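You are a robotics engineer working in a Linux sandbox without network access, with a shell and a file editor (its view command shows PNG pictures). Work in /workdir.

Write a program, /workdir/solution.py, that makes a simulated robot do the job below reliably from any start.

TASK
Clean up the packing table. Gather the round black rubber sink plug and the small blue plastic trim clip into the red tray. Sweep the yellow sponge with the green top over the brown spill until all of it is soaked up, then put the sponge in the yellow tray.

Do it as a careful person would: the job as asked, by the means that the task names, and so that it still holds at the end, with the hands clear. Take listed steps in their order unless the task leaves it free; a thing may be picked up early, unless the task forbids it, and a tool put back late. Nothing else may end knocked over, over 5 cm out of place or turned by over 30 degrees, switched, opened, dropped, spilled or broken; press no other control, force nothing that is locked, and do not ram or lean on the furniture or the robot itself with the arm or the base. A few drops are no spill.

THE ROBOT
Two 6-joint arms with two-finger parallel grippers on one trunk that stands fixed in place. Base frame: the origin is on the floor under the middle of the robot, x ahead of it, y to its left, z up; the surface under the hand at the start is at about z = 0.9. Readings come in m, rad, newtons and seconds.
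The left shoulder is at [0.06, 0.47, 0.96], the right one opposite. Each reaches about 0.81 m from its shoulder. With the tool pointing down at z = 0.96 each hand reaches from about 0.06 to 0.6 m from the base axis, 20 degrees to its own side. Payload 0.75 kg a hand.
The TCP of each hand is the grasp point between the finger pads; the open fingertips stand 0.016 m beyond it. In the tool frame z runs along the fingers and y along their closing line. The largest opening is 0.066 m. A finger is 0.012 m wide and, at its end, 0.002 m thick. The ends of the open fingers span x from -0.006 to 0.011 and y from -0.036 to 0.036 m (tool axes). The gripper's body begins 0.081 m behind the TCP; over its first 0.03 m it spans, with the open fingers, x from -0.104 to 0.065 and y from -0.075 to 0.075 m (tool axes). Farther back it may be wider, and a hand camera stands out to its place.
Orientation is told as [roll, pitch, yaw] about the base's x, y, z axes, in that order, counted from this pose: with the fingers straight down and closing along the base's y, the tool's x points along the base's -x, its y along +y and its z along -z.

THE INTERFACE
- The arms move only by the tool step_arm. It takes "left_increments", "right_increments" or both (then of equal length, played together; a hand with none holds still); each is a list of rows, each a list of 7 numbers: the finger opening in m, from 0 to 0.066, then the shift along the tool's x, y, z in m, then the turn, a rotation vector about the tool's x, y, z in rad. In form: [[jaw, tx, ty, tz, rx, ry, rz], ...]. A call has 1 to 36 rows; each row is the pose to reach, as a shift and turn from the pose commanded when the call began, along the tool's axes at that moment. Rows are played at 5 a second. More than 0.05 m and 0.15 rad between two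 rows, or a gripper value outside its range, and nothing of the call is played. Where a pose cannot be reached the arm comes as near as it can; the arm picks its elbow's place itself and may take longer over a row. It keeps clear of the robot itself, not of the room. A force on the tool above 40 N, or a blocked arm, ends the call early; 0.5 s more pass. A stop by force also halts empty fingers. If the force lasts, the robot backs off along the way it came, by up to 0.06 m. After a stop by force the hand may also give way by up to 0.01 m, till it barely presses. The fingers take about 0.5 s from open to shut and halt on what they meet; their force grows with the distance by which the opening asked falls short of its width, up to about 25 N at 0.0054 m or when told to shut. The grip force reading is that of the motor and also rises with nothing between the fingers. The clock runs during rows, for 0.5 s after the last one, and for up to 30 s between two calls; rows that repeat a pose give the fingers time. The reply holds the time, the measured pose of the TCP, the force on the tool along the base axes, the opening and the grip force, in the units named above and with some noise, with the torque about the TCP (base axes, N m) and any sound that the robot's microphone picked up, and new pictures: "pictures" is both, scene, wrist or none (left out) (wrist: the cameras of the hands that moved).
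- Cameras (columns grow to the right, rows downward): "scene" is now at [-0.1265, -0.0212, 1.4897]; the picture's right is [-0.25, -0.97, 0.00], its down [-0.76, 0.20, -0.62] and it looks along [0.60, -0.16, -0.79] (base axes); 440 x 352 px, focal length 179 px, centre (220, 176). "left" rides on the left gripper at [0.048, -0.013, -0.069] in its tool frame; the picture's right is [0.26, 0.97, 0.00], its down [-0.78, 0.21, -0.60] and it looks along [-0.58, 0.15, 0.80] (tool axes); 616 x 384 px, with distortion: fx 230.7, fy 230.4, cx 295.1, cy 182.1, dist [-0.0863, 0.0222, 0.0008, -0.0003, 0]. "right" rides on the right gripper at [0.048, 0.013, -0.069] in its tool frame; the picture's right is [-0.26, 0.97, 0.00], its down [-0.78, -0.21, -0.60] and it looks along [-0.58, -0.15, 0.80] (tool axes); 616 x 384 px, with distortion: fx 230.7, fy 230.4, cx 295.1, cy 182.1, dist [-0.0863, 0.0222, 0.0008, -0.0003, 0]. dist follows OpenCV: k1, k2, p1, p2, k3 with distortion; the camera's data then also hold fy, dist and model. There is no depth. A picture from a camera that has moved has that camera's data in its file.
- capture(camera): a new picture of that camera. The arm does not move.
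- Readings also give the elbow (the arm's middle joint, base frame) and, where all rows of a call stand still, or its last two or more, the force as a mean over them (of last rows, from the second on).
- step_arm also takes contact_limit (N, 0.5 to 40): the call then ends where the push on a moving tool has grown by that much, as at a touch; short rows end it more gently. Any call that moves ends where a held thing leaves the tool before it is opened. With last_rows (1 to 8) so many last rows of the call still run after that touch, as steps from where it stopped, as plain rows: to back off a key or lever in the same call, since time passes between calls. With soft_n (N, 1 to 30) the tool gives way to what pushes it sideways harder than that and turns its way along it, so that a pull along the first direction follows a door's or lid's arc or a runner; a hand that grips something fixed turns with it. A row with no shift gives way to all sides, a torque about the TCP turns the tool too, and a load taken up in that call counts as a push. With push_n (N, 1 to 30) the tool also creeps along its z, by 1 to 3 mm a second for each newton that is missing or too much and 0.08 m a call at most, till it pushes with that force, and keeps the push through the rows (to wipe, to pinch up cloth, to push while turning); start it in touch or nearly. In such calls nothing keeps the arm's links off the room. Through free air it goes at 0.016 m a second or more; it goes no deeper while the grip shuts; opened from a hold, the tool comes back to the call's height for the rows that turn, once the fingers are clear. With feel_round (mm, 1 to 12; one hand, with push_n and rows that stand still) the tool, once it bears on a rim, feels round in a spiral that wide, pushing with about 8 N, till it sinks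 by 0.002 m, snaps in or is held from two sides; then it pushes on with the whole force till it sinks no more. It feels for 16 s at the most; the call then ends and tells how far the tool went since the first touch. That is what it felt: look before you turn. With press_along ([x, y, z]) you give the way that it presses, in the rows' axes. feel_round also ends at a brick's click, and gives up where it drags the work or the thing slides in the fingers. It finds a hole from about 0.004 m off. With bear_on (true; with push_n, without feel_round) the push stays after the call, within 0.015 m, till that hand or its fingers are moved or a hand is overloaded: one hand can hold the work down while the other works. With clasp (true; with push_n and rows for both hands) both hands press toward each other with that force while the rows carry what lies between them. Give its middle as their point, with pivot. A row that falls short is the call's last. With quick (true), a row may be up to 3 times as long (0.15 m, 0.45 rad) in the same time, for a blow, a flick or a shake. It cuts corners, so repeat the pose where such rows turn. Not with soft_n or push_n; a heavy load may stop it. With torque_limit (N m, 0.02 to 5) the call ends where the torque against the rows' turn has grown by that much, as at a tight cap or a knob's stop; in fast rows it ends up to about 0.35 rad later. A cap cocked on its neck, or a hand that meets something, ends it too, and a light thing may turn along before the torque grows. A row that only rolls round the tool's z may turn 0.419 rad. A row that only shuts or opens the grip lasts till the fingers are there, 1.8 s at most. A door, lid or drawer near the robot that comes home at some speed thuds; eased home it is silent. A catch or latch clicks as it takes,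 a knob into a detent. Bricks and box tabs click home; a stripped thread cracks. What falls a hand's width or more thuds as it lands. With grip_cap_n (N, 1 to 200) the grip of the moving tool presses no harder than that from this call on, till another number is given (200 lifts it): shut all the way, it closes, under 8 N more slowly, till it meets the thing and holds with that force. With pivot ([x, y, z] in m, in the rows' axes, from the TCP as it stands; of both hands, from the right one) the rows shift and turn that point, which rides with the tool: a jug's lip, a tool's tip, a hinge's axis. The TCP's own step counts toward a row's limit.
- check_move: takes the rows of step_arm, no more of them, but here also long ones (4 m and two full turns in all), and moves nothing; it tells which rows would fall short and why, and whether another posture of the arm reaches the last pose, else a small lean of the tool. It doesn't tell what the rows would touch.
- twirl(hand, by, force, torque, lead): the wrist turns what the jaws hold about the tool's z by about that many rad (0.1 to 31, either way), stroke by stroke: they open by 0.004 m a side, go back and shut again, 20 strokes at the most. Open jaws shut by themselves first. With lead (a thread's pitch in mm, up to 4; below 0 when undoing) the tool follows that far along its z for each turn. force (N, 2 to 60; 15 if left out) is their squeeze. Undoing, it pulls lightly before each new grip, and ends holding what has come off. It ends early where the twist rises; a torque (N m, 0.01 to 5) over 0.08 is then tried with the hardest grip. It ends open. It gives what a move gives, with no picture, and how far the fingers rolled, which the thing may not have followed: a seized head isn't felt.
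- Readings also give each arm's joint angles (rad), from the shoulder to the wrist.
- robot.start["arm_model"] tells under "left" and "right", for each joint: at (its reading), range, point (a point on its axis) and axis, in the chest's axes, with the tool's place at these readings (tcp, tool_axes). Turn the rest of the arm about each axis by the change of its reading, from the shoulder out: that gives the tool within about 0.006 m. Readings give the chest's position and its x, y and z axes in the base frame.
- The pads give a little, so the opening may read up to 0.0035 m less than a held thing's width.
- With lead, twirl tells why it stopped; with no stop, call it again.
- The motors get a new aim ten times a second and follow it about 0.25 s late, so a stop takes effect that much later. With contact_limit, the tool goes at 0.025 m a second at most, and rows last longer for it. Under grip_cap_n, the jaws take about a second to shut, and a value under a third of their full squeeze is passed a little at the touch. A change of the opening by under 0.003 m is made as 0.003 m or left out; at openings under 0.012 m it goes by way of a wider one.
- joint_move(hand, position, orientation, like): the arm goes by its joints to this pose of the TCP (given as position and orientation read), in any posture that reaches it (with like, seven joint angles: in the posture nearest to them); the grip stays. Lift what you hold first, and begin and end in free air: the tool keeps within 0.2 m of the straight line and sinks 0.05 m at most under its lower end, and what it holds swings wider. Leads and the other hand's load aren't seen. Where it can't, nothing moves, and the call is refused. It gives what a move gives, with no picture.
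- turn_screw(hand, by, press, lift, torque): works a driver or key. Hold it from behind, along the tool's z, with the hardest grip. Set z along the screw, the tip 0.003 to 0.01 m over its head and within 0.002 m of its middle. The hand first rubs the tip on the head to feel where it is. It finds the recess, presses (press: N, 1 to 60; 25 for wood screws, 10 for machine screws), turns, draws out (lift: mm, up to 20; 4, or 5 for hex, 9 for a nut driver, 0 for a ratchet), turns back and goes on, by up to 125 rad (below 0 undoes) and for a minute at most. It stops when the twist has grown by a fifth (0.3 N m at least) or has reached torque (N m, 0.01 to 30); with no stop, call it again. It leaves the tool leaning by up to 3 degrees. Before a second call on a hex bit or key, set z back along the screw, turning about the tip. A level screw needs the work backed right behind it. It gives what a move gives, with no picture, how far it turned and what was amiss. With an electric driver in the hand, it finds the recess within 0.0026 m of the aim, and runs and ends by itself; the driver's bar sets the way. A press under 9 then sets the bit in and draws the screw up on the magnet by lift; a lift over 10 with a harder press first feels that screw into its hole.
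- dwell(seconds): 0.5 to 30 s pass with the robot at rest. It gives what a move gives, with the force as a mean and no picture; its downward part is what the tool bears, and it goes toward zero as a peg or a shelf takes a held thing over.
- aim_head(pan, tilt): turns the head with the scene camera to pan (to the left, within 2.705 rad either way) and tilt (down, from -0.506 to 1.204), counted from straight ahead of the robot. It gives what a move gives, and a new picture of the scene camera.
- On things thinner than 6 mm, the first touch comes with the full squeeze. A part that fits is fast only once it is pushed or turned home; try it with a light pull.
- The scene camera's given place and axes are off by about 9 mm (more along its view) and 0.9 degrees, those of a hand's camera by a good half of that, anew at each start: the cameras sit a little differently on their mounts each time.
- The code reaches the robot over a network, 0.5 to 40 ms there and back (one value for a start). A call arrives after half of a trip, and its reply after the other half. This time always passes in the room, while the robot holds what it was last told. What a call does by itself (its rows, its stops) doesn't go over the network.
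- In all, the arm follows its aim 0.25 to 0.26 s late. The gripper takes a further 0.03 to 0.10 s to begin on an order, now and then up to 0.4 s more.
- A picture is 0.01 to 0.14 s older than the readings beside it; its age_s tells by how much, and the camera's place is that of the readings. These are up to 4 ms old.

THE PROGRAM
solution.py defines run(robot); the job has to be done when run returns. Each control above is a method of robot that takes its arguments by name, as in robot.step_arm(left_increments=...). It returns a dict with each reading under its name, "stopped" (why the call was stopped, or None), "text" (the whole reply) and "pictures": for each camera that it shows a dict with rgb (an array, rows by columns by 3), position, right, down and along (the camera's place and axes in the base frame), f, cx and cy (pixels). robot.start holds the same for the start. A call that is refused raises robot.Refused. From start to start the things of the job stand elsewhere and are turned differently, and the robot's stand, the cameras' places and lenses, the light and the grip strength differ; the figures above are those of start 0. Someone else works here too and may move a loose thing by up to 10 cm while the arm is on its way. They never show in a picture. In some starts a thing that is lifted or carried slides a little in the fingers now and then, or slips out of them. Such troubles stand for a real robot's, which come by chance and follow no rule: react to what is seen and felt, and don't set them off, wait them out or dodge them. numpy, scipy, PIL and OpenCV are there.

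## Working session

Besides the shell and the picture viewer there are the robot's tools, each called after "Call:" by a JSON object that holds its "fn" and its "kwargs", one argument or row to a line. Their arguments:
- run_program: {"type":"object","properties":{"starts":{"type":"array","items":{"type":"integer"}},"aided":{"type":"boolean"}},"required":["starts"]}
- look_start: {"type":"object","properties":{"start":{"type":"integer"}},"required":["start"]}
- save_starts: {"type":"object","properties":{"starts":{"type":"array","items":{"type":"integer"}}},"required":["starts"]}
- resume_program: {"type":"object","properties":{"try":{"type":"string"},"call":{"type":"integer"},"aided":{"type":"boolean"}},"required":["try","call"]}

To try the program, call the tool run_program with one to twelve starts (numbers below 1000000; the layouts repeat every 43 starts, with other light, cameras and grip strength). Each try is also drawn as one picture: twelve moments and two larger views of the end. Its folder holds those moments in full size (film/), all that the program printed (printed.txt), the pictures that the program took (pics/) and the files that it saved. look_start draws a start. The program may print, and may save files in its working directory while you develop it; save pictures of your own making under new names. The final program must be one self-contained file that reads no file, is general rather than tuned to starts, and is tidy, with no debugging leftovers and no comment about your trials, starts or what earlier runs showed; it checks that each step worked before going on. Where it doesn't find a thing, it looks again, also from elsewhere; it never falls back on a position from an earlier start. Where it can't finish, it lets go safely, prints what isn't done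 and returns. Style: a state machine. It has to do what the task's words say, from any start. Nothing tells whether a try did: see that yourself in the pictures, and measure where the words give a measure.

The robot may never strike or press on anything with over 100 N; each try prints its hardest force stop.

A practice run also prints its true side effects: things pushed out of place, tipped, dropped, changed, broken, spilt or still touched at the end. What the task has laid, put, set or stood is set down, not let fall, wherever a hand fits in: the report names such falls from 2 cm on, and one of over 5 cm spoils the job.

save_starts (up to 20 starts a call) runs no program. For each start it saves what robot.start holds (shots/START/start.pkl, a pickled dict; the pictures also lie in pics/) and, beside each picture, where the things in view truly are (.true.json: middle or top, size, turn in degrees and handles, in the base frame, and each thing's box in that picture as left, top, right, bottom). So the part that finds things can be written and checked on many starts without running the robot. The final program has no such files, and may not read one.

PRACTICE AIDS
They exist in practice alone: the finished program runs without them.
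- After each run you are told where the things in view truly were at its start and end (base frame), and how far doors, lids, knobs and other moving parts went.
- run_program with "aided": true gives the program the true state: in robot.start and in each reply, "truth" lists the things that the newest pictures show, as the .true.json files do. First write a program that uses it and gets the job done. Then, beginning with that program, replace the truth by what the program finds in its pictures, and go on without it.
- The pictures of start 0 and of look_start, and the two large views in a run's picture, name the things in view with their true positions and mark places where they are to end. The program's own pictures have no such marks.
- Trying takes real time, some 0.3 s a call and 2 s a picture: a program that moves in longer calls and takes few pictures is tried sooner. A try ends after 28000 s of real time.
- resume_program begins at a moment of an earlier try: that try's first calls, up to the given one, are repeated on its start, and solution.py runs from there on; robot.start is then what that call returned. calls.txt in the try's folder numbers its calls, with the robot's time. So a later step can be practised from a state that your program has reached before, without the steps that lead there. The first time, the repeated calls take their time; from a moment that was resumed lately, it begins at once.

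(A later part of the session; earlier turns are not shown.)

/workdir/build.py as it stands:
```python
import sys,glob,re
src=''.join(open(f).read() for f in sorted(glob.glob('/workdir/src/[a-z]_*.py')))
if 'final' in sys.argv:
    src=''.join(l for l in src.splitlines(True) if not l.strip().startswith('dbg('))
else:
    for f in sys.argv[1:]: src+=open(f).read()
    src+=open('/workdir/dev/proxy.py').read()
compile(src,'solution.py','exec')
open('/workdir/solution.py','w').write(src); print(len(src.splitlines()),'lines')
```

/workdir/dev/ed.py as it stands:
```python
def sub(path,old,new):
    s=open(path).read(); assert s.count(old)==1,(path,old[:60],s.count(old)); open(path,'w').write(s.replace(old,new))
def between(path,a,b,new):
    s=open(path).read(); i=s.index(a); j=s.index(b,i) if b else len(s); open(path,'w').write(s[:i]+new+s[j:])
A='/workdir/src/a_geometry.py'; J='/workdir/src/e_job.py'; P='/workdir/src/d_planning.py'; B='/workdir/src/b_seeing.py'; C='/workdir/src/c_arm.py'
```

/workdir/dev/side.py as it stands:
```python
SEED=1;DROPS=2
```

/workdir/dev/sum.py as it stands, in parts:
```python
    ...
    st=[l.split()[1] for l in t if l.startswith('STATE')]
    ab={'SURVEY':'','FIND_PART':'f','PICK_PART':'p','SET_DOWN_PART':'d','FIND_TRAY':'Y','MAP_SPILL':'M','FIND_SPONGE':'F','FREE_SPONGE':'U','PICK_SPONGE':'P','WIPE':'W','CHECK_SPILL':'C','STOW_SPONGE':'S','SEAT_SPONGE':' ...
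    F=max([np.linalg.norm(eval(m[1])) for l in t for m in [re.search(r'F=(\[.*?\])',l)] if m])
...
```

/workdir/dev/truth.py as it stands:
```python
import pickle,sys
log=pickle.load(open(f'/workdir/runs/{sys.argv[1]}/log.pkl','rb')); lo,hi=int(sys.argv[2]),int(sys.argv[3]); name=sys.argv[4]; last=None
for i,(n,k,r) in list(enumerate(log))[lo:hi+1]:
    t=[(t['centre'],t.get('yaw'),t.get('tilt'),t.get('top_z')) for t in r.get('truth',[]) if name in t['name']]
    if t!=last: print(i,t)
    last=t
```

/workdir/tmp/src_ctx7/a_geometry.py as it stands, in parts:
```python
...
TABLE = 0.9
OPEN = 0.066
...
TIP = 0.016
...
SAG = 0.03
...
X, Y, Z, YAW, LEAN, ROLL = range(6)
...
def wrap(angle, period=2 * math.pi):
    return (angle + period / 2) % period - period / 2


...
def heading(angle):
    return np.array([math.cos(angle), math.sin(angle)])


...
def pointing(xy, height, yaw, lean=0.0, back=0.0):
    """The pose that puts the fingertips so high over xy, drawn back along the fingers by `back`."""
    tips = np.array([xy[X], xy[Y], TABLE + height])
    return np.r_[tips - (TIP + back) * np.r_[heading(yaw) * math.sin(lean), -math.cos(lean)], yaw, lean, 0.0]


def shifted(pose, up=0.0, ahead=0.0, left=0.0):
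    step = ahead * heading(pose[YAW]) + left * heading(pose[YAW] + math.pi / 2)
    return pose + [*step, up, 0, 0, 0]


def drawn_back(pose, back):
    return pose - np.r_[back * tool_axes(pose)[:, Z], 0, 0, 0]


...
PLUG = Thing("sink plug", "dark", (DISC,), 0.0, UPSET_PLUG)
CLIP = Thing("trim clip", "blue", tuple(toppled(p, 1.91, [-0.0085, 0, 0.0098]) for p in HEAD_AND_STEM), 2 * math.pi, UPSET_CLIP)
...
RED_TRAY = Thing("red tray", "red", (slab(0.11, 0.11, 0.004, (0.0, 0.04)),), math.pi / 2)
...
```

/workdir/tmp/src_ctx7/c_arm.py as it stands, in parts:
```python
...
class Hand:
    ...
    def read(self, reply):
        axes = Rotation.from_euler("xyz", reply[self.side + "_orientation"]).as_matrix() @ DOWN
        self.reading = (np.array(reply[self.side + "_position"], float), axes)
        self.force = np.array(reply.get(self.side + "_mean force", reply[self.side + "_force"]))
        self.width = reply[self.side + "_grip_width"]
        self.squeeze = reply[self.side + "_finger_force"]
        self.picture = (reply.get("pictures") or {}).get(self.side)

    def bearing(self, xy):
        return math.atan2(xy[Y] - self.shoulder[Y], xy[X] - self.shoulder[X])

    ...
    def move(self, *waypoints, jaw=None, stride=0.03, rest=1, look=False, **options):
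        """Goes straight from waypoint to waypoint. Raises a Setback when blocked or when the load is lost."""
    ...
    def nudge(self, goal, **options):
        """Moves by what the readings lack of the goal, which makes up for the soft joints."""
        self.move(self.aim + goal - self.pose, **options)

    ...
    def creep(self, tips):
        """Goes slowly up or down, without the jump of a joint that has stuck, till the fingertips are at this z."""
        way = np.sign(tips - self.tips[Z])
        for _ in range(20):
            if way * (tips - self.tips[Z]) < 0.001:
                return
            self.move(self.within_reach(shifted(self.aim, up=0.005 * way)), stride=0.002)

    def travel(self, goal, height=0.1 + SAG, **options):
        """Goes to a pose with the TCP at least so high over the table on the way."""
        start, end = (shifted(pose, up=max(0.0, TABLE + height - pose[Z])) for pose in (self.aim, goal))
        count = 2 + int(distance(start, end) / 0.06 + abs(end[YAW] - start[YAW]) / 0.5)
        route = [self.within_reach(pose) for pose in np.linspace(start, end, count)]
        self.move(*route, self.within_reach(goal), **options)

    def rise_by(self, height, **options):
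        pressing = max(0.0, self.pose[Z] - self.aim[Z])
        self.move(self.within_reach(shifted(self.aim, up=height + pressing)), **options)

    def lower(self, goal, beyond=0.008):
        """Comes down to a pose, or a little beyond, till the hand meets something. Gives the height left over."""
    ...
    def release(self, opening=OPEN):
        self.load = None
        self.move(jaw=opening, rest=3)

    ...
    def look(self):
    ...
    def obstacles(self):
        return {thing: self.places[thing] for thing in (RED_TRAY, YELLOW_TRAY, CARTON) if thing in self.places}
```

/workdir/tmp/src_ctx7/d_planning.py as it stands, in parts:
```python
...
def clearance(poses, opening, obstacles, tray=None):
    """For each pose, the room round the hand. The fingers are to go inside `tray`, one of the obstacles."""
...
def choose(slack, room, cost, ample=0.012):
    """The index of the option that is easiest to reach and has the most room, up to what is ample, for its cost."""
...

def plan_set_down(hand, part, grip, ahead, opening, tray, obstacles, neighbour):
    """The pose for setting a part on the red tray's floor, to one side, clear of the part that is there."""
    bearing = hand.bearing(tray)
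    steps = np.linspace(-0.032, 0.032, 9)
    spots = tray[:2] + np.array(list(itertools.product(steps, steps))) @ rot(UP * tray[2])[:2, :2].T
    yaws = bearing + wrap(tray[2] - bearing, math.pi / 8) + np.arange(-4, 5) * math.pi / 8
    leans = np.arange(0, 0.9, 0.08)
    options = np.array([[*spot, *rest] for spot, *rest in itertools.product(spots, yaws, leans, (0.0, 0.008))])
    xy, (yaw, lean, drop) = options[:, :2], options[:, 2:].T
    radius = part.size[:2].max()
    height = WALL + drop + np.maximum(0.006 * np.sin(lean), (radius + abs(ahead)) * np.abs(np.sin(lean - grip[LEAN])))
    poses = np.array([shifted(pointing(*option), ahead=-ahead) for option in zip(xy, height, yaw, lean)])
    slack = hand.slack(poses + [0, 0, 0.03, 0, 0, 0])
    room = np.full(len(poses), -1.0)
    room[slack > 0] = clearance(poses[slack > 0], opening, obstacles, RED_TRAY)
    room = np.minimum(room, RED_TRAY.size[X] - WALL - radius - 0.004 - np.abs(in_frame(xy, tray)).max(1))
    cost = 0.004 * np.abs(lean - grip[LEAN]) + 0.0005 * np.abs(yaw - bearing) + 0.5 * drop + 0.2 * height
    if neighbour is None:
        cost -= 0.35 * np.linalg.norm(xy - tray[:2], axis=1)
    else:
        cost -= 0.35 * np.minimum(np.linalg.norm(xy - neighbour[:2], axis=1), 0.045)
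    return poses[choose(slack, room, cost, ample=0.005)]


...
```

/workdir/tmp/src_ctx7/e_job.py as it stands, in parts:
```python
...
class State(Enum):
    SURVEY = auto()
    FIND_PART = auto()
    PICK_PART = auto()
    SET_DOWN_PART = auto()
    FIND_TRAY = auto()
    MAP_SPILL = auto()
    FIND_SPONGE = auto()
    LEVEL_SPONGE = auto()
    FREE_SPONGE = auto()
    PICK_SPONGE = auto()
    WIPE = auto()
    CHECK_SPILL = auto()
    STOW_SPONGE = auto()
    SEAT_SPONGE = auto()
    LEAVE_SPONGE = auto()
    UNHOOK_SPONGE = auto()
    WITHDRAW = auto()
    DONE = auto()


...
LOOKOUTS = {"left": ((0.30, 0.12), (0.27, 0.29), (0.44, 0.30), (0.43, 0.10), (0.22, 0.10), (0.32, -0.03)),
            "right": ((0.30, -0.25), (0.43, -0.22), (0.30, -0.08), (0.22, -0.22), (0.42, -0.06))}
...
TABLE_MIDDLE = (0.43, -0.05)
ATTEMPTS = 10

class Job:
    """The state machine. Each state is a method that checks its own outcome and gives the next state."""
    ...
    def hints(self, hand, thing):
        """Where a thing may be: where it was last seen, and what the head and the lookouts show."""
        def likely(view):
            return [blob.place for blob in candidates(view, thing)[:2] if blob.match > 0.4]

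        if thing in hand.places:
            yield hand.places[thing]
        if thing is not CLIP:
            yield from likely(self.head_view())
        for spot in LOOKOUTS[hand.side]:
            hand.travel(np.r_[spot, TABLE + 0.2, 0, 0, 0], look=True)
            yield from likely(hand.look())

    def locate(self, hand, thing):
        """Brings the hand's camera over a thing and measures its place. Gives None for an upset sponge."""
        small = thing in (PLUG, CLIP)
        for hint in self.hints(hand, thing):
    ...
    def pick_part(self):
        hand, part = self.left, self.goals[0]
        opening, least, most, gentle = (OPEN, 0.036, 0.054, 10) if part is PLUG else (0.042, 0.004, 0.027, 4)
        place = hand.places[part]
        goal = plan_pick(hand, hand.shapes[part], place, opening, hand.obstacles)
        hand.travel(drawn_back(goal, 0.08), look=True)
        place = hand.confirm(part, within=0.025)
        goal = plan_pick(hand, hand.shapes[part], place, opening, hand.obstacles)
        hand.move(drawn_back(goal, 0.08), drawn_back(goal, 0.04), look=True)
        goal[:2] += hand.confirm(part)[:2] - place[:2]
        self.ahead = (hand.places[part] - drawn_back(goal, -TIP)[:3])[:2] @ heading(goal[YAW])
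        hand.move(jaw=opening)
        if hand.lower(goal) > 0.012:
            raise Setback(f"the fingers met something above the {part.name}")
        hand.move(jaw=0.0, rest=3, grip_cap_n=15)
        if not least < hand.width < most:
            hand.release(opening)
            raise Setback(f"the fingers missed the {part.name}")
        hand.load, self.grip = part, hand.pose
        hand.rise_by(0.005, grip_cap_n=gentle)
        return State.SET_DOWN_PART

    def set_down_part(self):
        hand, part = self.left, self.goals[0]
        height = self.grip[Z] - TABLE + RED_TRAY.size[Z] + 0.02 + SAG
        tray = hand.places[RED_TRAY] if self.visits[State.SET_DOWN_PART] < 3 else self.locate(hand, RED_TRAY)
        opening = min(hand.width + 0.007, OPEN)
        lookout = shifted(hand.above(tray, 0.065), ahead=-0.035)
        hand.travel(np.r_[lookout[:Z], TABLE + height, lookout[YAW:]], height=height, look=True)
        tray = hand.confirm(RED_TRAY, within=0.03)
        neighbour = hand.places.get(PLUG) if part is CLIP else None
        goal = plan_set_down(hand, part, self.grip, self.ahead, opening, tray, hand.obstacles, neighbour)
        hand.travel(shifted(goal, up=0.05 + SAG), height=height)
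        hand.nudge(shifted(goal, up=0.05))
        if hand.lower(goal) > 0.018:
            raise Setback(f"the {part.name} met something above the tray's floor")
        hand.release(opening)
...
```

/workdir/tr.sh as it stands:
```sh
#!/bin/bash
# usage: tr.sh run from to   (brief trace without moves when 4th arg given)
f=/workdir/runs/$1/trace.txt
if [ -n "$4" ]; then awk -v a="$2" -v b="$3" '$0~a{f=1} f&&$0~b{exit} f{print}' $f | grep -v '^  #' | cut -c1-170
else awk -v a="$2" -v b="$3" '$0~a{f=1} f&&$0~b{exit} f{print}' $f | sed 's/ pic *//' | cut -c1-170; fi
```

```bash
cd /workdir; python3 - <<'E'
exec(open('/workdir/dev/ed.py').read())
sub(P,'''def plan_set_down(''','''def plan_shift(hand, grip, obstacles, front):
    """The step along the table that takes a held part to where the fingers can get at it from any side."""
    steps = np.array([[*(length * heading(k * math.pi / 8)), 0, 0, 0, 0] for length in (0.04, 0.08) for k in range(16)])
    paths = (grip + steps[:, None] * np.linspace(0.25, 1, 4)[:, None]).reshape(-1, 6)
    slack = hand.slack(paths).reshape(len(steps), -1).min(1)
    room = clearance(paths, hand.width, obstacles).reshape(len(steps), -1).min(1)
    spots = drawn_back(grip, -TIP)[:3] + steps[:, :3]
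    gap = np.min([thing.gap(spots, place) for thing, place in obstacles.items()], 0)
    far = np.linalg.norm(spots - hand.shoulder, axis=1)
    lack = np.maximum(0.06 - gap, 0) + np.maximum(far - 0.52, 0) + 5 * np.maximum(front - spots[:, X], 0)
    return steps[choose(slack, room, 0.3 * lack + 0.02 * np.linalg.norm(steps, axis=1))]


def plan_set_down(''')
sub(J,'''    SET_DOWN_PART = auto()
''','''    SHIFT_PART = auto()
    SET_DOWN_PART = auto()
''')
sub(J,'''        hand.rise_by(0.005, grip_cap_n=gentle)
        return State.SET_DOWN_PART
''','''        hand.rise_by(0.005, grip_cap_n=gentle)
        endwise = hand.shapes[part].period and abs(wrap(goal[YAW] - place[2], math.pi)) > math.pi / 4
        return State.SHIFT_PART if endwise and self.visits[State.SHIFT_PART] < 3 else State.SET_DOWN_PART

    def shift_part(self):
        """Held by its ends a part is not safe to carry, so it is only moved into the clear, close over the table."""
        hand, part = self.left, self.goals[0]
        goal = self.grip + plan_shift(hand, self.grip, hand.obstacles, self.front)
        hand.creep(drawn_back(self.grip, -TIP)[Z] + 0.006)
        hand.nudge(shifted(goal, up=0.008), stride=0.01)
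        hand.lower(goal, beyond=0.0)
        hand.places[part] = hand.tips * [1, 1, 0]
        hand.release(min(hand.width + 0.015, OPEN))
        hand.rise_by(0.05 + SAG)
        hand.move(jaw=OPEN)
        return State.FIND_PART
''')
sub(J,'''        for spot in LOOKOUTS[hand.side]:
            hand.travel(np.r_[spot, TABLE + 0.2, 0, 0, 0], look=True)
            yield from likely(hand.look())
''','''        for spot in LOOKOUTS[hand.side]:
            hand.travel(np.r_[spot, TABLE + 0.2, 0, 0, 0], look=True)
            yield from likely(hand.look())
        if thing in (PLUG, CLIP):
            tray = hand.places[RED_TRAY]
            yield from (tray + [*(0.1 * heading(tray[2] + side * math.pi / 2)), 0] for side in range(4))
''')
sub(J,'''"""Where a thing may be: where it was last seen, and what the head and the lookouts show."""''','''"""Where a thing may be: where it was last seen, where the head or the lookouts show it, behind the red tray."""''')
sub(J,"ATTEMPTS = 10","ATTEMPTS = 12")
E
cat > dev/exp21.py <<'E'

_pp=plan_pick
def run(robot):
    global plan_pick
    job=Job(robot); job.goals=[CLIP]; n=[0]
    def plan_pick(hand,shape,place,opening,obs):
        if job.visits[State.SHIFT_PART]<SEED and shape is CLIP:
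            b=hand.bearing(place); q=[1,3][int(abs(wrap(place[2]+3*math.pi/2-b))<abs(wrap(place[2]+math.pi/2-b)))]
            g=pointing(place,0,b+wrap(place[2]+q*math.pi/2-b),0.0)
            if hand.slack(g[None])[0]>0.01 and clearance(g[None],opening,obs)[0]>0: return g
        return _pp(hand,shape,place,opening,obs)
    job.run()
E
echo 'SEED=1;DROPS=0' > dev/side.py; python3 build.py dev/side.py dev/exp21.py
```

```text
1478 lines
```

Call:
{"fn": "run_program", "kwargs": {
  "starts": [49,44,46,52,56,53],
  "aided": true
}}

```text
start 49: the program ran to its end; ended at 93 s after 50 calls; force stops 0; side effects: none; picture: runs/049_start49/film.png
truly, at the start (base frame, m): trim clip middle [0.384, 0.262, 0.909], turned 12.0 degrees; parts tray middle [0.349, 0.16, 0.92], turned 175.0 degrees; sink plug middle [0.578, 0.256, 0.91], turned -68.0 degrees; sponge middle [0.388, -0.161, 0.916]; parts tray middle [0.596, -0.08, 0.915], turned -93.0 degrees; brake pad box middle [0.38, -0.35, 0.937], turned -86.0 degrees
truly, at the end (base frame, m): trim clip middle [0.37, 0.188, 0.908], turned -63.0 degrees; parts tray middle [0.349, 0.16, 0.92], turned 175.0 degrees; sink plug middle [0.578, 0.256, 0.91], turned -68.0 degrees; sponge middle [0.388, -0.161, 0.916]; parts tray middle [0.596, -0.08, 0.915], turned -93.0 degrees; fuel filter box middle [0.38, -0.53, 0.97], turned -98.0 degrees; brake pad box middle [0.38, -0.35, 0.937], turned -86.0 degrees; parts tray middle [0.37, -0.75, 0.93], turned -90.0 degrees
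SET_DOWN_PART: the trim clip slipped out of the fingers
The job is done.

start 44: the program ran to its end; ended at 102 s after 58 calls; force stops 0; side effects: none; picture: runs/049_start44/film.png
truly, at the start (base frame, m): trim clip middle [0.465, 0.32, 0.909], turned -179.0 degrees; parts tray middle [0.539, 0.078, 0.92], turned 39.0 degrees; sink plug middle [0.496, 0.253, 0.91], turned -90.0 degrees; sponge middle [0.421, -0.244, 0.916]; parts tray middle [0.622, -0.154, 0.915], turned -99.0 degrees; brake pad box middle [0.43, -0.4, 0.937], turned -86.0 degrees
truly, at the end (base frame, m): trim clip middle [0.537, 0.076, 0.913], turned 127.0 degrees; parts tray middle [0.536, 0.076, 0.92], turned 39.0 degrees; sink plug middle [0.496, 0.253, 0.91], turned -90.0 degrees; sponge middle [0.421, -0.244, 0.916]; parts tray middle [0.622, -0.154, 0.915], turned -99.0 degrees; fuel filter box middle [0.43, -0.58, 0.97], turned -98.0 degrees; brake pad box middle [0.43, -0.4, 0.937], turned -86.0 degrees; parts tray middle [0.42, -0.8, 0.93], turned -90.0 degrees
The job is done.

start 46: the program ran to its end; ended at 96 s after 54 calls; force stops 0; side effects: none; picture: runs/049_start46/film.png
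truly, at the start (base frame, m): trim clip middle [0.403, 0.346, 0.909], turned 179.0 degrees; parts tray middle [0.426, 0.131, 0.92], turned -27.0 degrees; sink plug middle [0.665, 0.199, 0.91], turned -20.0 degrees; sponge middle [0.319, -0.189, 0.916]; parts tray middle [0.617, -0.133, 0.915], turned -152.0 degrees; brake pad box middle [0.38, -0.4, 0.937], turned -86.0 degrees
truly, at the end (base frame, m): trim clip middle [0.443, 0.128, 0.913], turned 142.0 degrees; parts tray middle [0.428, 0.133, 0.92], turned -27.0 degrees; sink plug middle [0.665, 0.199, 0.91], turned -20.0 degrees; sponge middle [0.319, -0.189, 0.916]; parts tray middle [0.617, -0.133, 0.915], turned -152.0 degrees; fuel filter box middle [0.38, -0.58, 0.97], turned -98.0 degrees; brake pad box middle [0.38, -0.4, 0.937], turned -86.0 degrees; parts tray middle [0.37, -0.8, 0.93], turned -90.0 degrees
The job is done.

start 52: the program ran to its end; ended at 98 s after 55 calls; force stops 0; side effects: none; picture: runs/049_start52/film.png
truly, at the start (base frame, m): trim clip middle [0.403, 0.127, 0.909], turned -127.0 degrees; parts tray middle [0.508, 0.049, 0.92], turned -53.0 degrees; sink plug middle [0.615, 0.261, 0.91], turned -48.0 degrees; sponge middle [0.496, -0.244, 0.916]; parts tray middle [0.637, -0.189, 0.915], turned 48.0 degrees; brake pad box middle [0.48, -0.45, 0.937], turned -86.0 degrees
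truly, at the end (base frame, m): trim clip middle [0.509, 0.049, 0.913], turned 120.0 degrees; parts tray middle [0.509, 0.052, 0.92], turned -53.0 degrees; sink plug middle [0.615, 0.261, 0.91], turned -48.0 degrees; sponge middle [0.496, -0.244, 0.916]; parts tray middle [0.637, -0.189, 0.915], turned 48.0 degrees; brake pad box middle [0.48, -0.45, 0.937], turned -86.0 degrees; fuel filter box middle [0.48, -0.63, 0.97], turned -98.0 degrees
The job is done.

start 56: the program ran to its end; ended at 95 s after 55 calls; force stops 0; side effects: none; picture: runs/049_start56/film.png
truly, at the start (base frame, m): trim clip middle [0.262, 0.181, 0.909], turned -55.0 degrees; parts tray middle [0.382, 0.145, 0.92], turned 92.0 degrees; sink plug middle [0.51, 0.198, 0.91], turned -119.0 degrees; sponge middle [0.424, -0.292, 0.916]; parts tray middle [0.666, -0.196, 0.915], turned -8.0 degrees; brake pad box middle [0.38, -0.45, 0.937], turned -86.0 degrees
truly, at the end (base frame, m): trim clip middle [0.384, 0.137, 0.913], turned -46.0 degrees; parts tray middle [0.385, 0.146, 0.92], turned 91.0 degrees; sink plug middle [0.51, 0.198, 0.91], turned -119.0 degrees; sponge middle [0.424, -0.292, 0.916]; parts tray middle [0.666, -0.196, 0.915], turned -8.0 degrees; brake pad box middle [0.38, -0.45, 0.937], turned -86.0 degrees; fuel filter box middle [0.38, -0.63, 0.97], turned -98.0 degrees
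The job is done.

start 53: the program ran to its end; ended at 94 s after 55 calls; force stops 0; side effects: none; picture: runs/049_start53/film.png
truly, at the start (base frame, m): trim clip middle [0.369, 0.324, 0.909], turned -165.0 degrees; parts tray middle [0.449, 0.218, 0.92], turned 36.0 degrees; sink plug middle [0.631, 0.24, 0.91], turned -68.0 degrees; sponge middle [0.409, -0.198, 0.916]; parts tray middle [0.568, -0.135, 0.915], turned -38.0 degrees; brake pad box middle [0.43, -0.35, 0.937], turned -86.0 degrees
truly, at the end (base frame, m): trim clip middle [0.46, 0.205, 0.913], turned 147.0 degrees; parts tray middle [0.45, 0.219, 0.92], turned 36.0 degrees; sink plug middle [0.631, 0.24, 0.91], turned -68.0 degrees; sponge middle [0.409, -0.198, 0.916]; parts tray middle [0.568, -0.135, 0.915], turned -38.0 degrees; fuel filter box middle [0.43, -0.53, 0.97], turned -98.0 degrees; brake pad box middle [0.43, -0.35, 0.937], turned -86.0 degrees; parts tray middle [0.42, -0.75, 0.93], turned -90.0 degrees
The job is done.
```

```bash
cd /workdir; python3 dev/sum.py 049; ./tr.sh 049_start49 'STATE PICK_PART' 'zzzz' | cut -c1-175; python3 dev/truth.py 049_start49 0 60 clip
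```

```text
049_start44 fpSHIFT_PARTfpdf. Fmax 29 low [4, 0, 3, 4] slides 0 ahead [] rem [] intray [] tilt [] watch []
049_start46 fpSHIFT_PARTfpdf. Fmax 29 low [9, 0, 4, 4] slides 0 ahead [] rem [] intray [] tilt [] watch []
049_start49 fpSHIFT_PARTfpdf. Fmax 22 low [6, 0, 4] slides 0 ahead [] rem [] intray [] tilt [] watch []
049_start52 fpSHIFT_PARTfpdf. Fmax 29 low [6, 0, 2, 1] slides 0 ahead [] rem [] intray [] tilt [] watch []
049_start53 fpSHIFT_PARTfpdf. Fmax 23 low [5, 0, 4, 5] slides 0 ahead [] rem [] intray [] tilt [] watch []
049_start56 fpSHIFT_PARTfpdf. Fmax 22 low [7, 3, 3, 6] slides 0 ahead [] rem [] intray [] tilt [] watch []
STATE PICK_PART
  #8 l t=24.2 n=12 p=[0.3887, 0.2604, 0.9967] o=[-0.002, -0.007, -1.358] F=[1.6, -1.0, 6.8] w=0.066 ff=0.0
    fit trim clip [0.3851 0.2582 0.2098] err [-0.1  0.4] 0.0005 match 0.88 misfit 0.20 shown 0.84 belied 0.15
    see trim clip  [0.3851 0.2582 0.2098] twist [-0.1 -0.1  0. ] rise 0.0060
  #9 l t=25.8 n=4 p=[0.3866, 0.2583, 0.9564] o=[0.004, -0.012, -1.359] F=[1.8, -0.8, 7.0] w=0.066 ff=0.2
    fit trim clip [0.385  0.2584 6.4915] err [-0. -0.] -0.0006 match 0.92 misfit 0.24 shown 0.88 belied 0.08
    see trim clip  [0.385  0.2584 6.4915] twist [-0.2 -0.2  0. ] rise 0.0054
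  #10 l t=26.9 n=1 p=[0.3853, 0.2575, 0.9555] o=[0.005, -0.007, -1.361] F=[1.44, -0.1, 5.79] w=0.042 ff=0.1
  #11 l t=28.0 n=3 p=[0.3859, 0.2574, 0.9454] o=[-0.003, 0.001, -1.361] F=[0.56, -0.59, 5.77] w=0.042 ff=0.1
  #12 l t=29.2 n=3 p=[0.3846, 0.2582, 0.9368] o=[-0.001, 0.0, -1.361] F=[0.88, -1.58, 6.79] w=0.042 ff=0.2
  #13 l t=30.3 n=3 p=[0.3847, 0.2589, 0.9266] o=[-0.005, 0.003, -1.361] F=[1.15, -1.95, 6.61] w=0.042 ff=0.1
  #14 l t=31.4 n=3 p=[0.3854, 0.2583, 0.9162] o=[-0.003, 0.003, -1.361] F=[2.32, -1.89, 7.94] w=0.0421 ff=0.2
  #15 l t=32.5 n=3 p=[0.3858, 0.2583, 0.9162] o=[-0.001, 0.001, -1.361] F=[4.83, -2.38, 19.63] w=0.0426 ff=2.0
  #16 l t=33.5 n=2 p=[0.3855, 0.2583, 0.9163] o=[-0.001, 0.003, -1.363] F=[0.1, -0.6, 6.3] w=0.0423 ff=0.3
    lowered, off [ 0.0005 -0.0001  0.0057 -0.002   0.0005  0.0016]
  #17 l t=35.6 n=3 p=[0.3846, 0.2584, 0.916] o=[-0.005, 0.007, -1.362] F=[-1.81, 1.13, 5.19] w=0.0227 ff=12.5{'grip_cap_n': 15}  
  #18 l t=36.5 n=2 p=[0.3826, 0.2604, 0.9179] o=[-0.016, 0.021, -1.362] F=[-7.0, 4.5, -5.7] w=0.0231 ff=4.6{'grip_cap_n': 4}  
STATE SHIFT_PART
    choose: slack 0.0350 room 0.0200 cost 0.0008
  #19 l t=37.9 n=4 p=[0.3828, 0.2604, 0.9208] o=[-0.019, 0.026, -1.361] F=[-5.1, 3.9, -6.7] w=0.0231 ff=4.2
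  #20 l t=39.2 n=4 p=[0.3829, 0.26, 0.9238] o=[-0.023, 0.03, -1.361] F=[-2.7, 3.3, -6.9] w=0.0231 ff=4.7
  #21 l t=40.9 n=6 p=[0.4209, 0.2732, 0.9327] o=[0.007, -0.007, -1.363] F=[-14.2, 5.4, -2.7] w=0.0231 ff=4.5
  #22 l t=42.0 n=3 p=[0.4218, 0.2735, 0.9244] o=[-0.003, 0.002, -1.363] F=[-8.44, 3.88, 1.74] w=0.0231 ff=4.4
  #23 l t=43.1 n=3 p=[0.4225, 0.2735, 0.9212] o=[-0.004, 0.005, -1.365] F=[-4.58, 2.49, 3.35] w=0.0231 ff=4.4
  #24 l t=44.3 n=3 p=[0.424, 0.2725, 0.9181] o=[-0.002, 0.003, -1.365] F=[-0.19, -0.07, 5.42] w=0.0231 ff=4.1
  #25 l t=45.4 n=3 p=[0.4246, 0.2728, 0.9162] o=[0.002, 0.002, -1.365] F=[2.3, -1.34, 11.28] w=0.0231 ff=4.7
  #26 l t=46.3 n=2 p=[0.4246, 0.2728, 0.9162] o=[0.002, 0.002, -1.365] F=[-3.0, 1.6, 6.5] w=0.0231 ff=5.1
    lowered, off [ 0.003  -0.0009  0.0002 -0.003   0.005   0.007 ]
  #27 l t=48.0 n=3 p=[0.4249, 0.273, 0.9164] o=[0.002, 0.002, -1.365] F=[0.46, -0.06, -0.41] w=0.0382 ff=0.2
  #28 l t=49.4 n=4 p=[0.4232, 0.2743, 0.9818] o=[-0.03, 0.033, -1.356] F=[0.7, -0.6, -9.3] w=0.0382 ff=0.1
  #29 l t=51.1 n=1 p=[0.4232, 0.2742, 0.982] o=[-0.03, 0.033, -1.356] F=[-1.8, 1.52, -1.78] w=0.066 ff=0.1
STATE FIND_PART
  #30 l t=53.9 n=11 p=[0.3437, 0.1723, 1.0779] o=[-0.001, 0.012, -0.815] F=[-6.84, 7.44, -9.06] w=0.066 ff=0.1
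    fit red tray [ 0.3544  0.1582 -0.0817] err [-0.1 -1.1] -0.0013 match 0.93 misfit 0.24 shown 1.00 belied 0.00
    see red tray  [ 0.3544  0.1582 -0.0817] twist [-0.2 -1.3  0. ] rise 0.0041
    in tray? trim clip [0.4264 0.2755 0.3491] 0.87 beyond 0.0663
  #31 l t=56.3 n=9 p=[0.4145, 0.2783, 1.0371] o=[-0.014, 0.037, -0.498] F=[12.99, -7.9, 5.66] w=0.066 ff=0.0
    fit trim clip [0.4273 0.2737 0.2107] err [-0.2  0.7] 0.002 match 0.84 misfit 0.25 shown 0.86 belied 0.14
    see trim clip  [0.4273 0.2737 0.2107] twist [-0.4 -0.5  0. ] rise 0.0062
STATE PICK_PART
    choose: slack 0.0350 room 0.0120 cost 0.0010
  #32 l t=59.3 n=10 p=[0.4291, 0.2733, 0.996] o=[0.0, 0.03, 0.206] F=[1.3, -1.2, 6.9] w=0.066 ff=0.1
    fit trim clip [0.4261 0.2761 0.2159] err [-0.1  0.6] -0.0004 match 0.91 misfit 0.24 shown 0.91 belied 0.09
    see trim clip  [0.4261 0.2761 0.2159] twist [-0.6  0.1  0. ] rise 0.0057
    choose: slack 0.0350 room 0.0139 cost 0.0007
  #33 l t=61.0 n=4 p=[0.4274, 0.275, 0.9566] o=[-0.005, -0.004, 0.213] F=[2.1, -0.7, 6.2] w=0.066 ff=0.1
    fit trim clip [0.4257 0.2767 0.2149] err [-0.   0.4] -0.0017 match 0.93 misfit 0.24 shown 0.93 belied 0.06
    see trim clip  [0.4257 0.2767 0.2149] twist [-0.6  0.5  0. ] rise 0.0040
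  #34 l t=63.2 n=1 p=[0.4266, 0.2753, 0.9539] o=[0.0, -0.005, 0.213] F=[2.16, -0.74, 5.39] w=0.042 ff=0.1
  #35 l t=64.3 n=3 p=[0.4255, 0.2762, 0.9462] o=[0.0, -0.009, 0.22] F=[1.55, -0.4, 6.36] w=0.042 ff=0.0
  #36 l t=65.5 n=3 p=[0.4266, 0.2768, 0.9366] o=[0.009, -0.014, 0.22] F=[2.13, -0.51, 6.6] w=0.042 ff=0.2
  #37 l t=66.6 n=3 p=[0.4255, 0.2769, 0.9258] o=[0.012, -0.011, 0.217] F=[2.38, -0.76, 6.34] w=0.042 ff=0.0
  #38 l t=67.7 n=3 p=[0.4262, 0.2766, 0.9166] o=[0.01, -0.011, 0.215] F=[1.96, -0.89, 6.56] w=0.0419 ff=0.0
  #39 l t=68.8 n=3 p=[0.4265, 0.2763, 0.9164] o=[0.009, -0.012, 0.211] F=[4.41, -1.38, 16.13] w=0.0413 ff=0.0
  #40 l t=69.8 n=2 p=[0.4264, 0.2764, 0.9165] o=[0.011, -0.012, 0.211] F=[-3.6, 2.5, 6.3] w=0.0416 ff=0.1
    lowered, off [ 0.0007 -0.0003  0.0045 -0.0047  0.0014  0.0022]
  #41 l t=72.1 n=3 p=[0.4265, 0.2745, 0.9163] o=[0.005, -0.012, 0.211] F=[0.26, -0.61, 5.4] w=0.0202 ff=13.4{'grip_cap_n': 15}  
  #42 l t=73.0 n=2 p=[0.4226, 0.2776, 0.9169] o=[0.021, 0.007, 0.213] F=[-9.4, 3.2, -5.3] w=0.0205 ff=4.7{'grip_cap_n': 4}  
STATE SET_DOWN_PART
  #43 l t=76.5 n=15 p=[0.3279, 0.188, 0.999] o=[0.012, 0.021, -0.808] F=[12.19, -11.77, 2.45] w=0.0205 ff=4.5
    fit red tray [ 0.3553  0.1592 -0.0859] err [ 1.1 -2. ] 0.0001 match 0.90 misfit 0.48 shown 0.68 belied 0.08
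    see red tray  [ 0.3553  0.1592 -0.0859] twist [ 0.4 -1.5  0. ] rise 0.0042
    choose: slack 0.0350 room 0.0051 cost -0.0151
  #44 l t=79.8 n=5 p=[0.3529, 0.1519, 1.0001] o=[-0.023, 0.003, -0.868] F=[-5.2, 3.7, 2.1] w=0.0205 ff=4.6
  #45 l t=81.7 n=3 p=[0.3567, 0.1489, 0.966] o=[-0.028, 0.005, -0.876] F=[3.3, -3.4, 2.3] w=0.0 ff=17.4stopped in row 3 (left hand): the held thing left the tool; the com
SETBACK the trim clip slipped out of the fingers
  #46 l t=83.4 n=3 p=[0.3566, 0.149, 0.9658] o=[-0.028, 0.005, -0.876] F=[3.52, -3.83, 1.94] w=0.006 ff=0.0
  #47 l t=84.6 n=3 p=[0.3558, 0.1497, 0.9841] o=[-0.03, 0.028, -0.878] F=[-0.4, 1.0, -10.1] w=0.006 ff=0.1
  #48 l t=86.7 n=2 p=[0.3558, 0.1497, 0.9842] o=[-0.03, 0.028, -0.878] F=[1.8, -1.5, 1.26] w=0.0657 ff=0.0
STATE FIND_PART
  #49 l t=88.5 n=6 p=[0.3442, 0.1702, 1.0701] o=[-0.028, 0.037, -0.818] F=[-0.04, -1.19, -8.2] w=0.0657 ff=0.0
    fit red tray [ 0.3514  0.1587 -0.0811] err [-0.5  1.2] -0.0003 match 0.93 misfit 0.26 shown 0.98 belied 0.01
    see red tray  [ 0.3514  0.1587 -0.0811] twist [-0.1 -0.3  0. ] rise 0.0039
    in tray? trim clip [0.3747 0.187  2.7925] 0.68 beyond -0.0144
STATE WITHDRAW
  #50 l t=92.5 n=17 p=[0.2224, 0.4704, 1.1151] o=[-0.014, -0.002, -0.503] F=[10.0, -1.02, 6.75] w=0.0657 ff=0.0
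0 [([0.384, 0.262, 0.909], 12.0, 0, None)]
17 [([0.383, 0.262, 0.91], 12.0, 2, None)]
18 [([0.382, 0.264, 0.911], 12.0, 1, None)]
19 [([0.382, 0.264, 0.914], 12.0, 1, None)]
20 [([0.382, 0.263, 0.917], 12.0, 1, None)]
21 [([0.42, 0.276, 0.926], 12.0, 2, None)]
22 [([0.421, 0.277, 0.918], 12.0, 2, None)]
23 [([0.422, 0.277, 0.915], 12.0, 2, None)]
24 [([0.423, 0.276, 0.912], 12.0, 2, None)]
25 [([0.424, 0.276, 0.91], 12.0, 2, None)]
27 [([0.424, 0.276, 0.909], 12.0, 0, None)]
41 [([0.424, 0.274, 0.909], 15.0, 0, None)]
42 [([0.42, 0.278, 0.91], 15.0, 2, None)]
43 [([0.326, 0.189, 0.992], -43.0, 3, None)]
44 [([0.352, 0.153, 0.993], -47.0, 2, None)]
45 [([0.37, 0.188, 0.908], -63.0, 144, None)]
```

```bash
cd /workdir; sed -i "s/'FREE_SPONGE':'U'/'FREE_SPONGE':'U','SHIFT_PART':'m'/" dev/sum.py; python3 build.py
```

```text
1465 lines
```

Call:
{"fn": "run_program", "kwargs": {
  "starts": [21,22,86,87,88,89],
  "aided": true
}}

```text
start 21: the program ran to its end; ended at 311 s after 158 calls; force stops 0; side effects: none; picture: runs/050_start21/film.png
truly, at the start (base frame, m): trim clip middle [0.38, 0.125, 0.909], turned -7.0 degrees; parts tray middle [0.488, 0.161, 0.92], turned -89.0 degrees; sink plug middle [0.538, -0.017, 0.91], turned 109.0 degrees; sponge middle [0.432, -0.273, 0.916]; parts tray middle [0.562, -0.161, 0.915], turned -98.0 degrees; brake pad box middle [0.38, -0.45, 0.937], turned -86.0 degrees
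truly, at the end (base frame, m): trim clip middle [0.495, 0.156, 0.913], turned -45.0 degrees; parts tray middle [0.491, 0.163, 0.92], turned -89.0 degrees; sink plug middle [0.629, -0.058, 0.91], turned 102.0 degrees; sponge middle [0.561, -0.162, 0.92]; parts tray middle [0.562, -0.161, 0.915], turned -98.0 degrees; brake pad box middle [0.38, -0.45, 0.937], turned -86.0 degrees; fuel filter box middle [0.38, -0.63, 0.97], turned -98.0 degrees
truly, parts that move: top packing table drawer slides from 0 (shut) to 336 (open) mm: 0 at the start, 0 to 0 on the way, 0 at the end; second packing table drawer slides from 0 (shut) to 336 (open) mm: 0 at the start, 0 to 0 on the way, 0 at the end
PICK_PART: the sink plug is not where it was
PICK_PART: it lies out of reach
PICK_PART: it lies out of reach
PICK_PART: it lies out of reach
PICK_PART: it lies out of reach
PICK_PART: it lies out of reach
PICK_PART: it lies out of reach
PICK_PART: it lies out of reach
PICK_PART: it lies out of reach
PICK_PART: it lies out of reach
PICK_PART: it lies out of reach
PICK_PART: it lies out of reach
Not done: putting away the sink plug

start 22: the program ran to its end; ended at 262 s after 150 calls; force stops 0; side effects: none; picture: runs/050_start22/film.png
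truly, at the start (base frame, m): trim clip middle [0.366, 0.198, 0.909], turned -159.0 degrees; parts tray middle [0.423, 0.079, 0.92], turned -157.0 degrees; sink plug middle [0.655, 0.194, 0.91], turned 164.0 degrees; sponge middle [0.448, -0.155, 0.916]; parts tray middle [0.637, -0.135, 0.915], turned 11.0 degrees; brake pad box middle [0.43, -0.4, 0.937], turned -86.0 degrees
truly, at the end (base frame, m): trim clip middle [0.424, 0.098, 0.913], turned 135.0 degrees; parts tray middle [0.426, 0.084, 0.92], turned -157.0 degrees; sink plug middle [0.46, 0.074, 0.914], turned 166.0 degrees; sponge middle [0.635, -0.133, 0.92]; parts tray middle [0.637, -0.135, 0.915], turned 11.0 degrees; fuel filter box middle [0.43, -0.58, 0.97], turned -98.0 degrees; brake pad box middle [0.43, -0.4, 0.937], turned -86.0 degrees; parts tray middle [0.42, -0.8, 0.93], turned -90.0 degrees
truly, parts that move: top packing table drawer slides from 0 (shut) to 336 (open) mm: 0 at the start, 0 to 0 on the way, 0 at the end; scanner clear key slides from 0 (shut) to 4 (open) mm: -0 at the start, -0 to -0 on the way, -0 at the end; second packing table drawer slides from 0 (shut) to 336 (open) mm: 0 at the start, 0 to 0 on the way, 0 at the end
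The job is done.

start 86: the program ran to its end; ended at 282 s after 164 calls; force stops 0; side effects: none; picture: runs/050_start86/film.png
truly, at the start (base frame, m): parts tray middle [0.317, 0.02, 0.92], turned 177.0 degrees; sink plug middle [0.507, 0.098, 0.91], turned 132.0 degrees; sponge middle [0.404, -0.312, 0.916]; parts tray middle [0.637, -0.13, 0.915], turned -99.0 degrees; brake pad box middle [0.38, -0.45, 0.937], turned -86.0 degrees
truly, at the end (base frame, m): trim clip middle [0.312, 0.036, 0.913], turned -91.0 degrees; parts tray middle [0.317, 0.022, 0.92], turned 177.0 degrees; sink plug middle [0.333, 0.001, 0.914], turned 120.0 degrees; sponge middle [0.64, -0.132, 0.92]; parts tray middle [0.637, -0.13, 0.915], turned -99.0 degrees; brake pad box middle [0.38, -0.45, 0.937], turned -86.0 degrees; fuel filter box middle [0.38, -0.63, 0.97], turned -98.0 degrees
truly, parts that move: top packing table drawer slides from 0 (shut) to 336 (open) mm: 0 at the start, 0 to 0 on the way, 0 at the end; scanner clear key slides from 0 (shut) to 4 (open) mm: -0 at the start, -0 to -0 on the way, -0 at the end; second packing table drawer slides from 0 (shut) to 336 (open) mm: 0 at the start, 0 to 0 on the way, 0 at the end
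The job is done.

start 87: the program ran to its end; ended at 285 s after 164 calls; force stops 0; side effects: none; picture: runs/050_start87/film.png
truly, at the start (base frame, m): trim clip middle [0.465, 0.32, 0.909], turned -179.0 degrees; parts tray middle [0.539, 0.078, 0.92], turned 39.0 degrees; sink plug middle [0.496, 0.253, 0.91], turned -90.0 degrees; sponge middle [0.421, -0.244, 0.916]; parts tray middle [0.622, -0.154, 0.915], turned -99.0 degrees; brake pad box middle [0.43, -0.4, 0.937], turned -86.0 degrees
truly, at the end (base frame, m): trim clip middle [0.534, 0.084, 0.913], turned 127.0 degrees; parts tray middle [0.539, 0.075, 0.92], turned 39.0 degrees; sink plug middle [0.578, 0.072, 0.914], turned -68.0 degrees; sponge middle [0.623, -0.15, 0.92]; parts tray middle [0.622, -0.154, 0.915], turned -99.0 degrees; fuel filter box middle [0.43, -0.58, 0.97], turned -98.0 degrees; brake pad box middle [0.43, -0.4, 0.937], turned -86.0 degrees; parts tray middle [0.42, -0.8, 0.93], turned -90.0 degrees
truly, parts that move: top packing table drawer slides from 0 (shut) to 336 (open) mm: 0 at the start, 0 to 0 on the way, 0 at the end; scanner clear key slides from 0 (shut) to 4 (open) mm: -0 at the start, -0 to -0 on the way, -0 at the end; second packing table drawer slides from 0 (shut) to 336 (open) mm: 0 at the start, 0 to 0 on the way, 0 at the end
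The job is done.

start 88: the program ran to its end; ended at 256 s after 142 calls; force stops 0; side effects: none; picture: runs/050_start88/film.png
truly, at the start (base frame, m): trim clip middle [0.452, 0.233, 0.909], turned -128.0 degrees; parts tray middle [0.437, 0.016, 0.92], turned 168.0 degrees; sink plug middle [0.47, 0.154, 0.91], turned 16.0 degrees; sponge middle [0.356, -0.293, 0.916]; parts tray middle [0.604, -0.159, 0.915], turned -42.0 degrees; brake pad box middle [0.38, -0.45, 0.937], turned -86.0 degrees
truly, at the end (base frame, m): trim clip middle [0.427, 0.026, 0.913], turned 168.0 degrees; parts tray middle [0.442, 0.021, 0.92], turned 168.0 degrees; sink plug middle [0.456, 0.0, 0.914], turned 0.0 degrees; sponge middle [0.608, -0.161, 0.92]; parts tray middle [0.604, -0.159, 0.915], turned -43.0 degrees; brake pad box middle [0.38, -0.45, 0.937], turned -86.0 degrees; fuel filter box middle [0.38, -0.63, 0.97], turned -98.0 degrees
truly, parts that move: top packing table drawer slides from 0 (shut) to 336 (open) mm: 0 at the start, 0 to 0 on the way, 0 at the end; second packing table drawer slides from 0 (shut) to 336 (open) mm: 0 at the start, 0 to 0 on the way, 0 at the end
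The job is done.

start 89: the program ran to its end; ended at 243 s after 139 calls; force stops 0; side effects: none; picture: runs/050_start89/film.png
truly, at the start (base frame, m): trim clip middle [0.403, 0.346, 0.909], turned 179.0 degrees; parts tray middle [0.426, 0.131, 0.92], turned -27.0 degrees; sink plug middle [0.665, 0.199, 0.91], turned -20.0 degrees; sponge middle [0.319, -0.189, 0.916]; parts tray middle [0.617, -0.133, 0.915], turned -152.0 degrees; brake pad box middle [0.38, -0.4, 0.937], turned -86.0 degrees
truly, at the end (base frame, m): trim clip middle [0.398, 0.141, 0.913], turned 164.0 degrees; parts tray middle [0.426, 0.137, 0.92], turned -27.0 degrees; sink plug middle [0.435, 0.107, 0.914], turned -62.0 degrees; sponge middle [0.617, -0.134, 0.92]; parts tray middle [0.617, -0.133, 0.915], turned -152.0 degrees; fuel filter box middle [0.38, -0.58, 0.97], turned -98.0 degrees; brake pad box middle [0.38, -0.4, 0.937], turned -86.0 degrees; parts tray middle [0.37, -0.8, 0.93], turned -90.0 degrees
truly, parts that move: top packing table drawer slides from 0 (shut) to 336 (open) mm: 0 at the start, 0 to 0 on the way, 0 at the end; scanner clear key slides from 0 (shut) to 4 (open) mm: -0 at the start, -0 to -0 on the way, -0 at the end; second packing table drawer slides from 0 (shut) to 336 (open) mm: 0 at the start, 0 to 0 on the way, 0 at the end
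The job is done.
```

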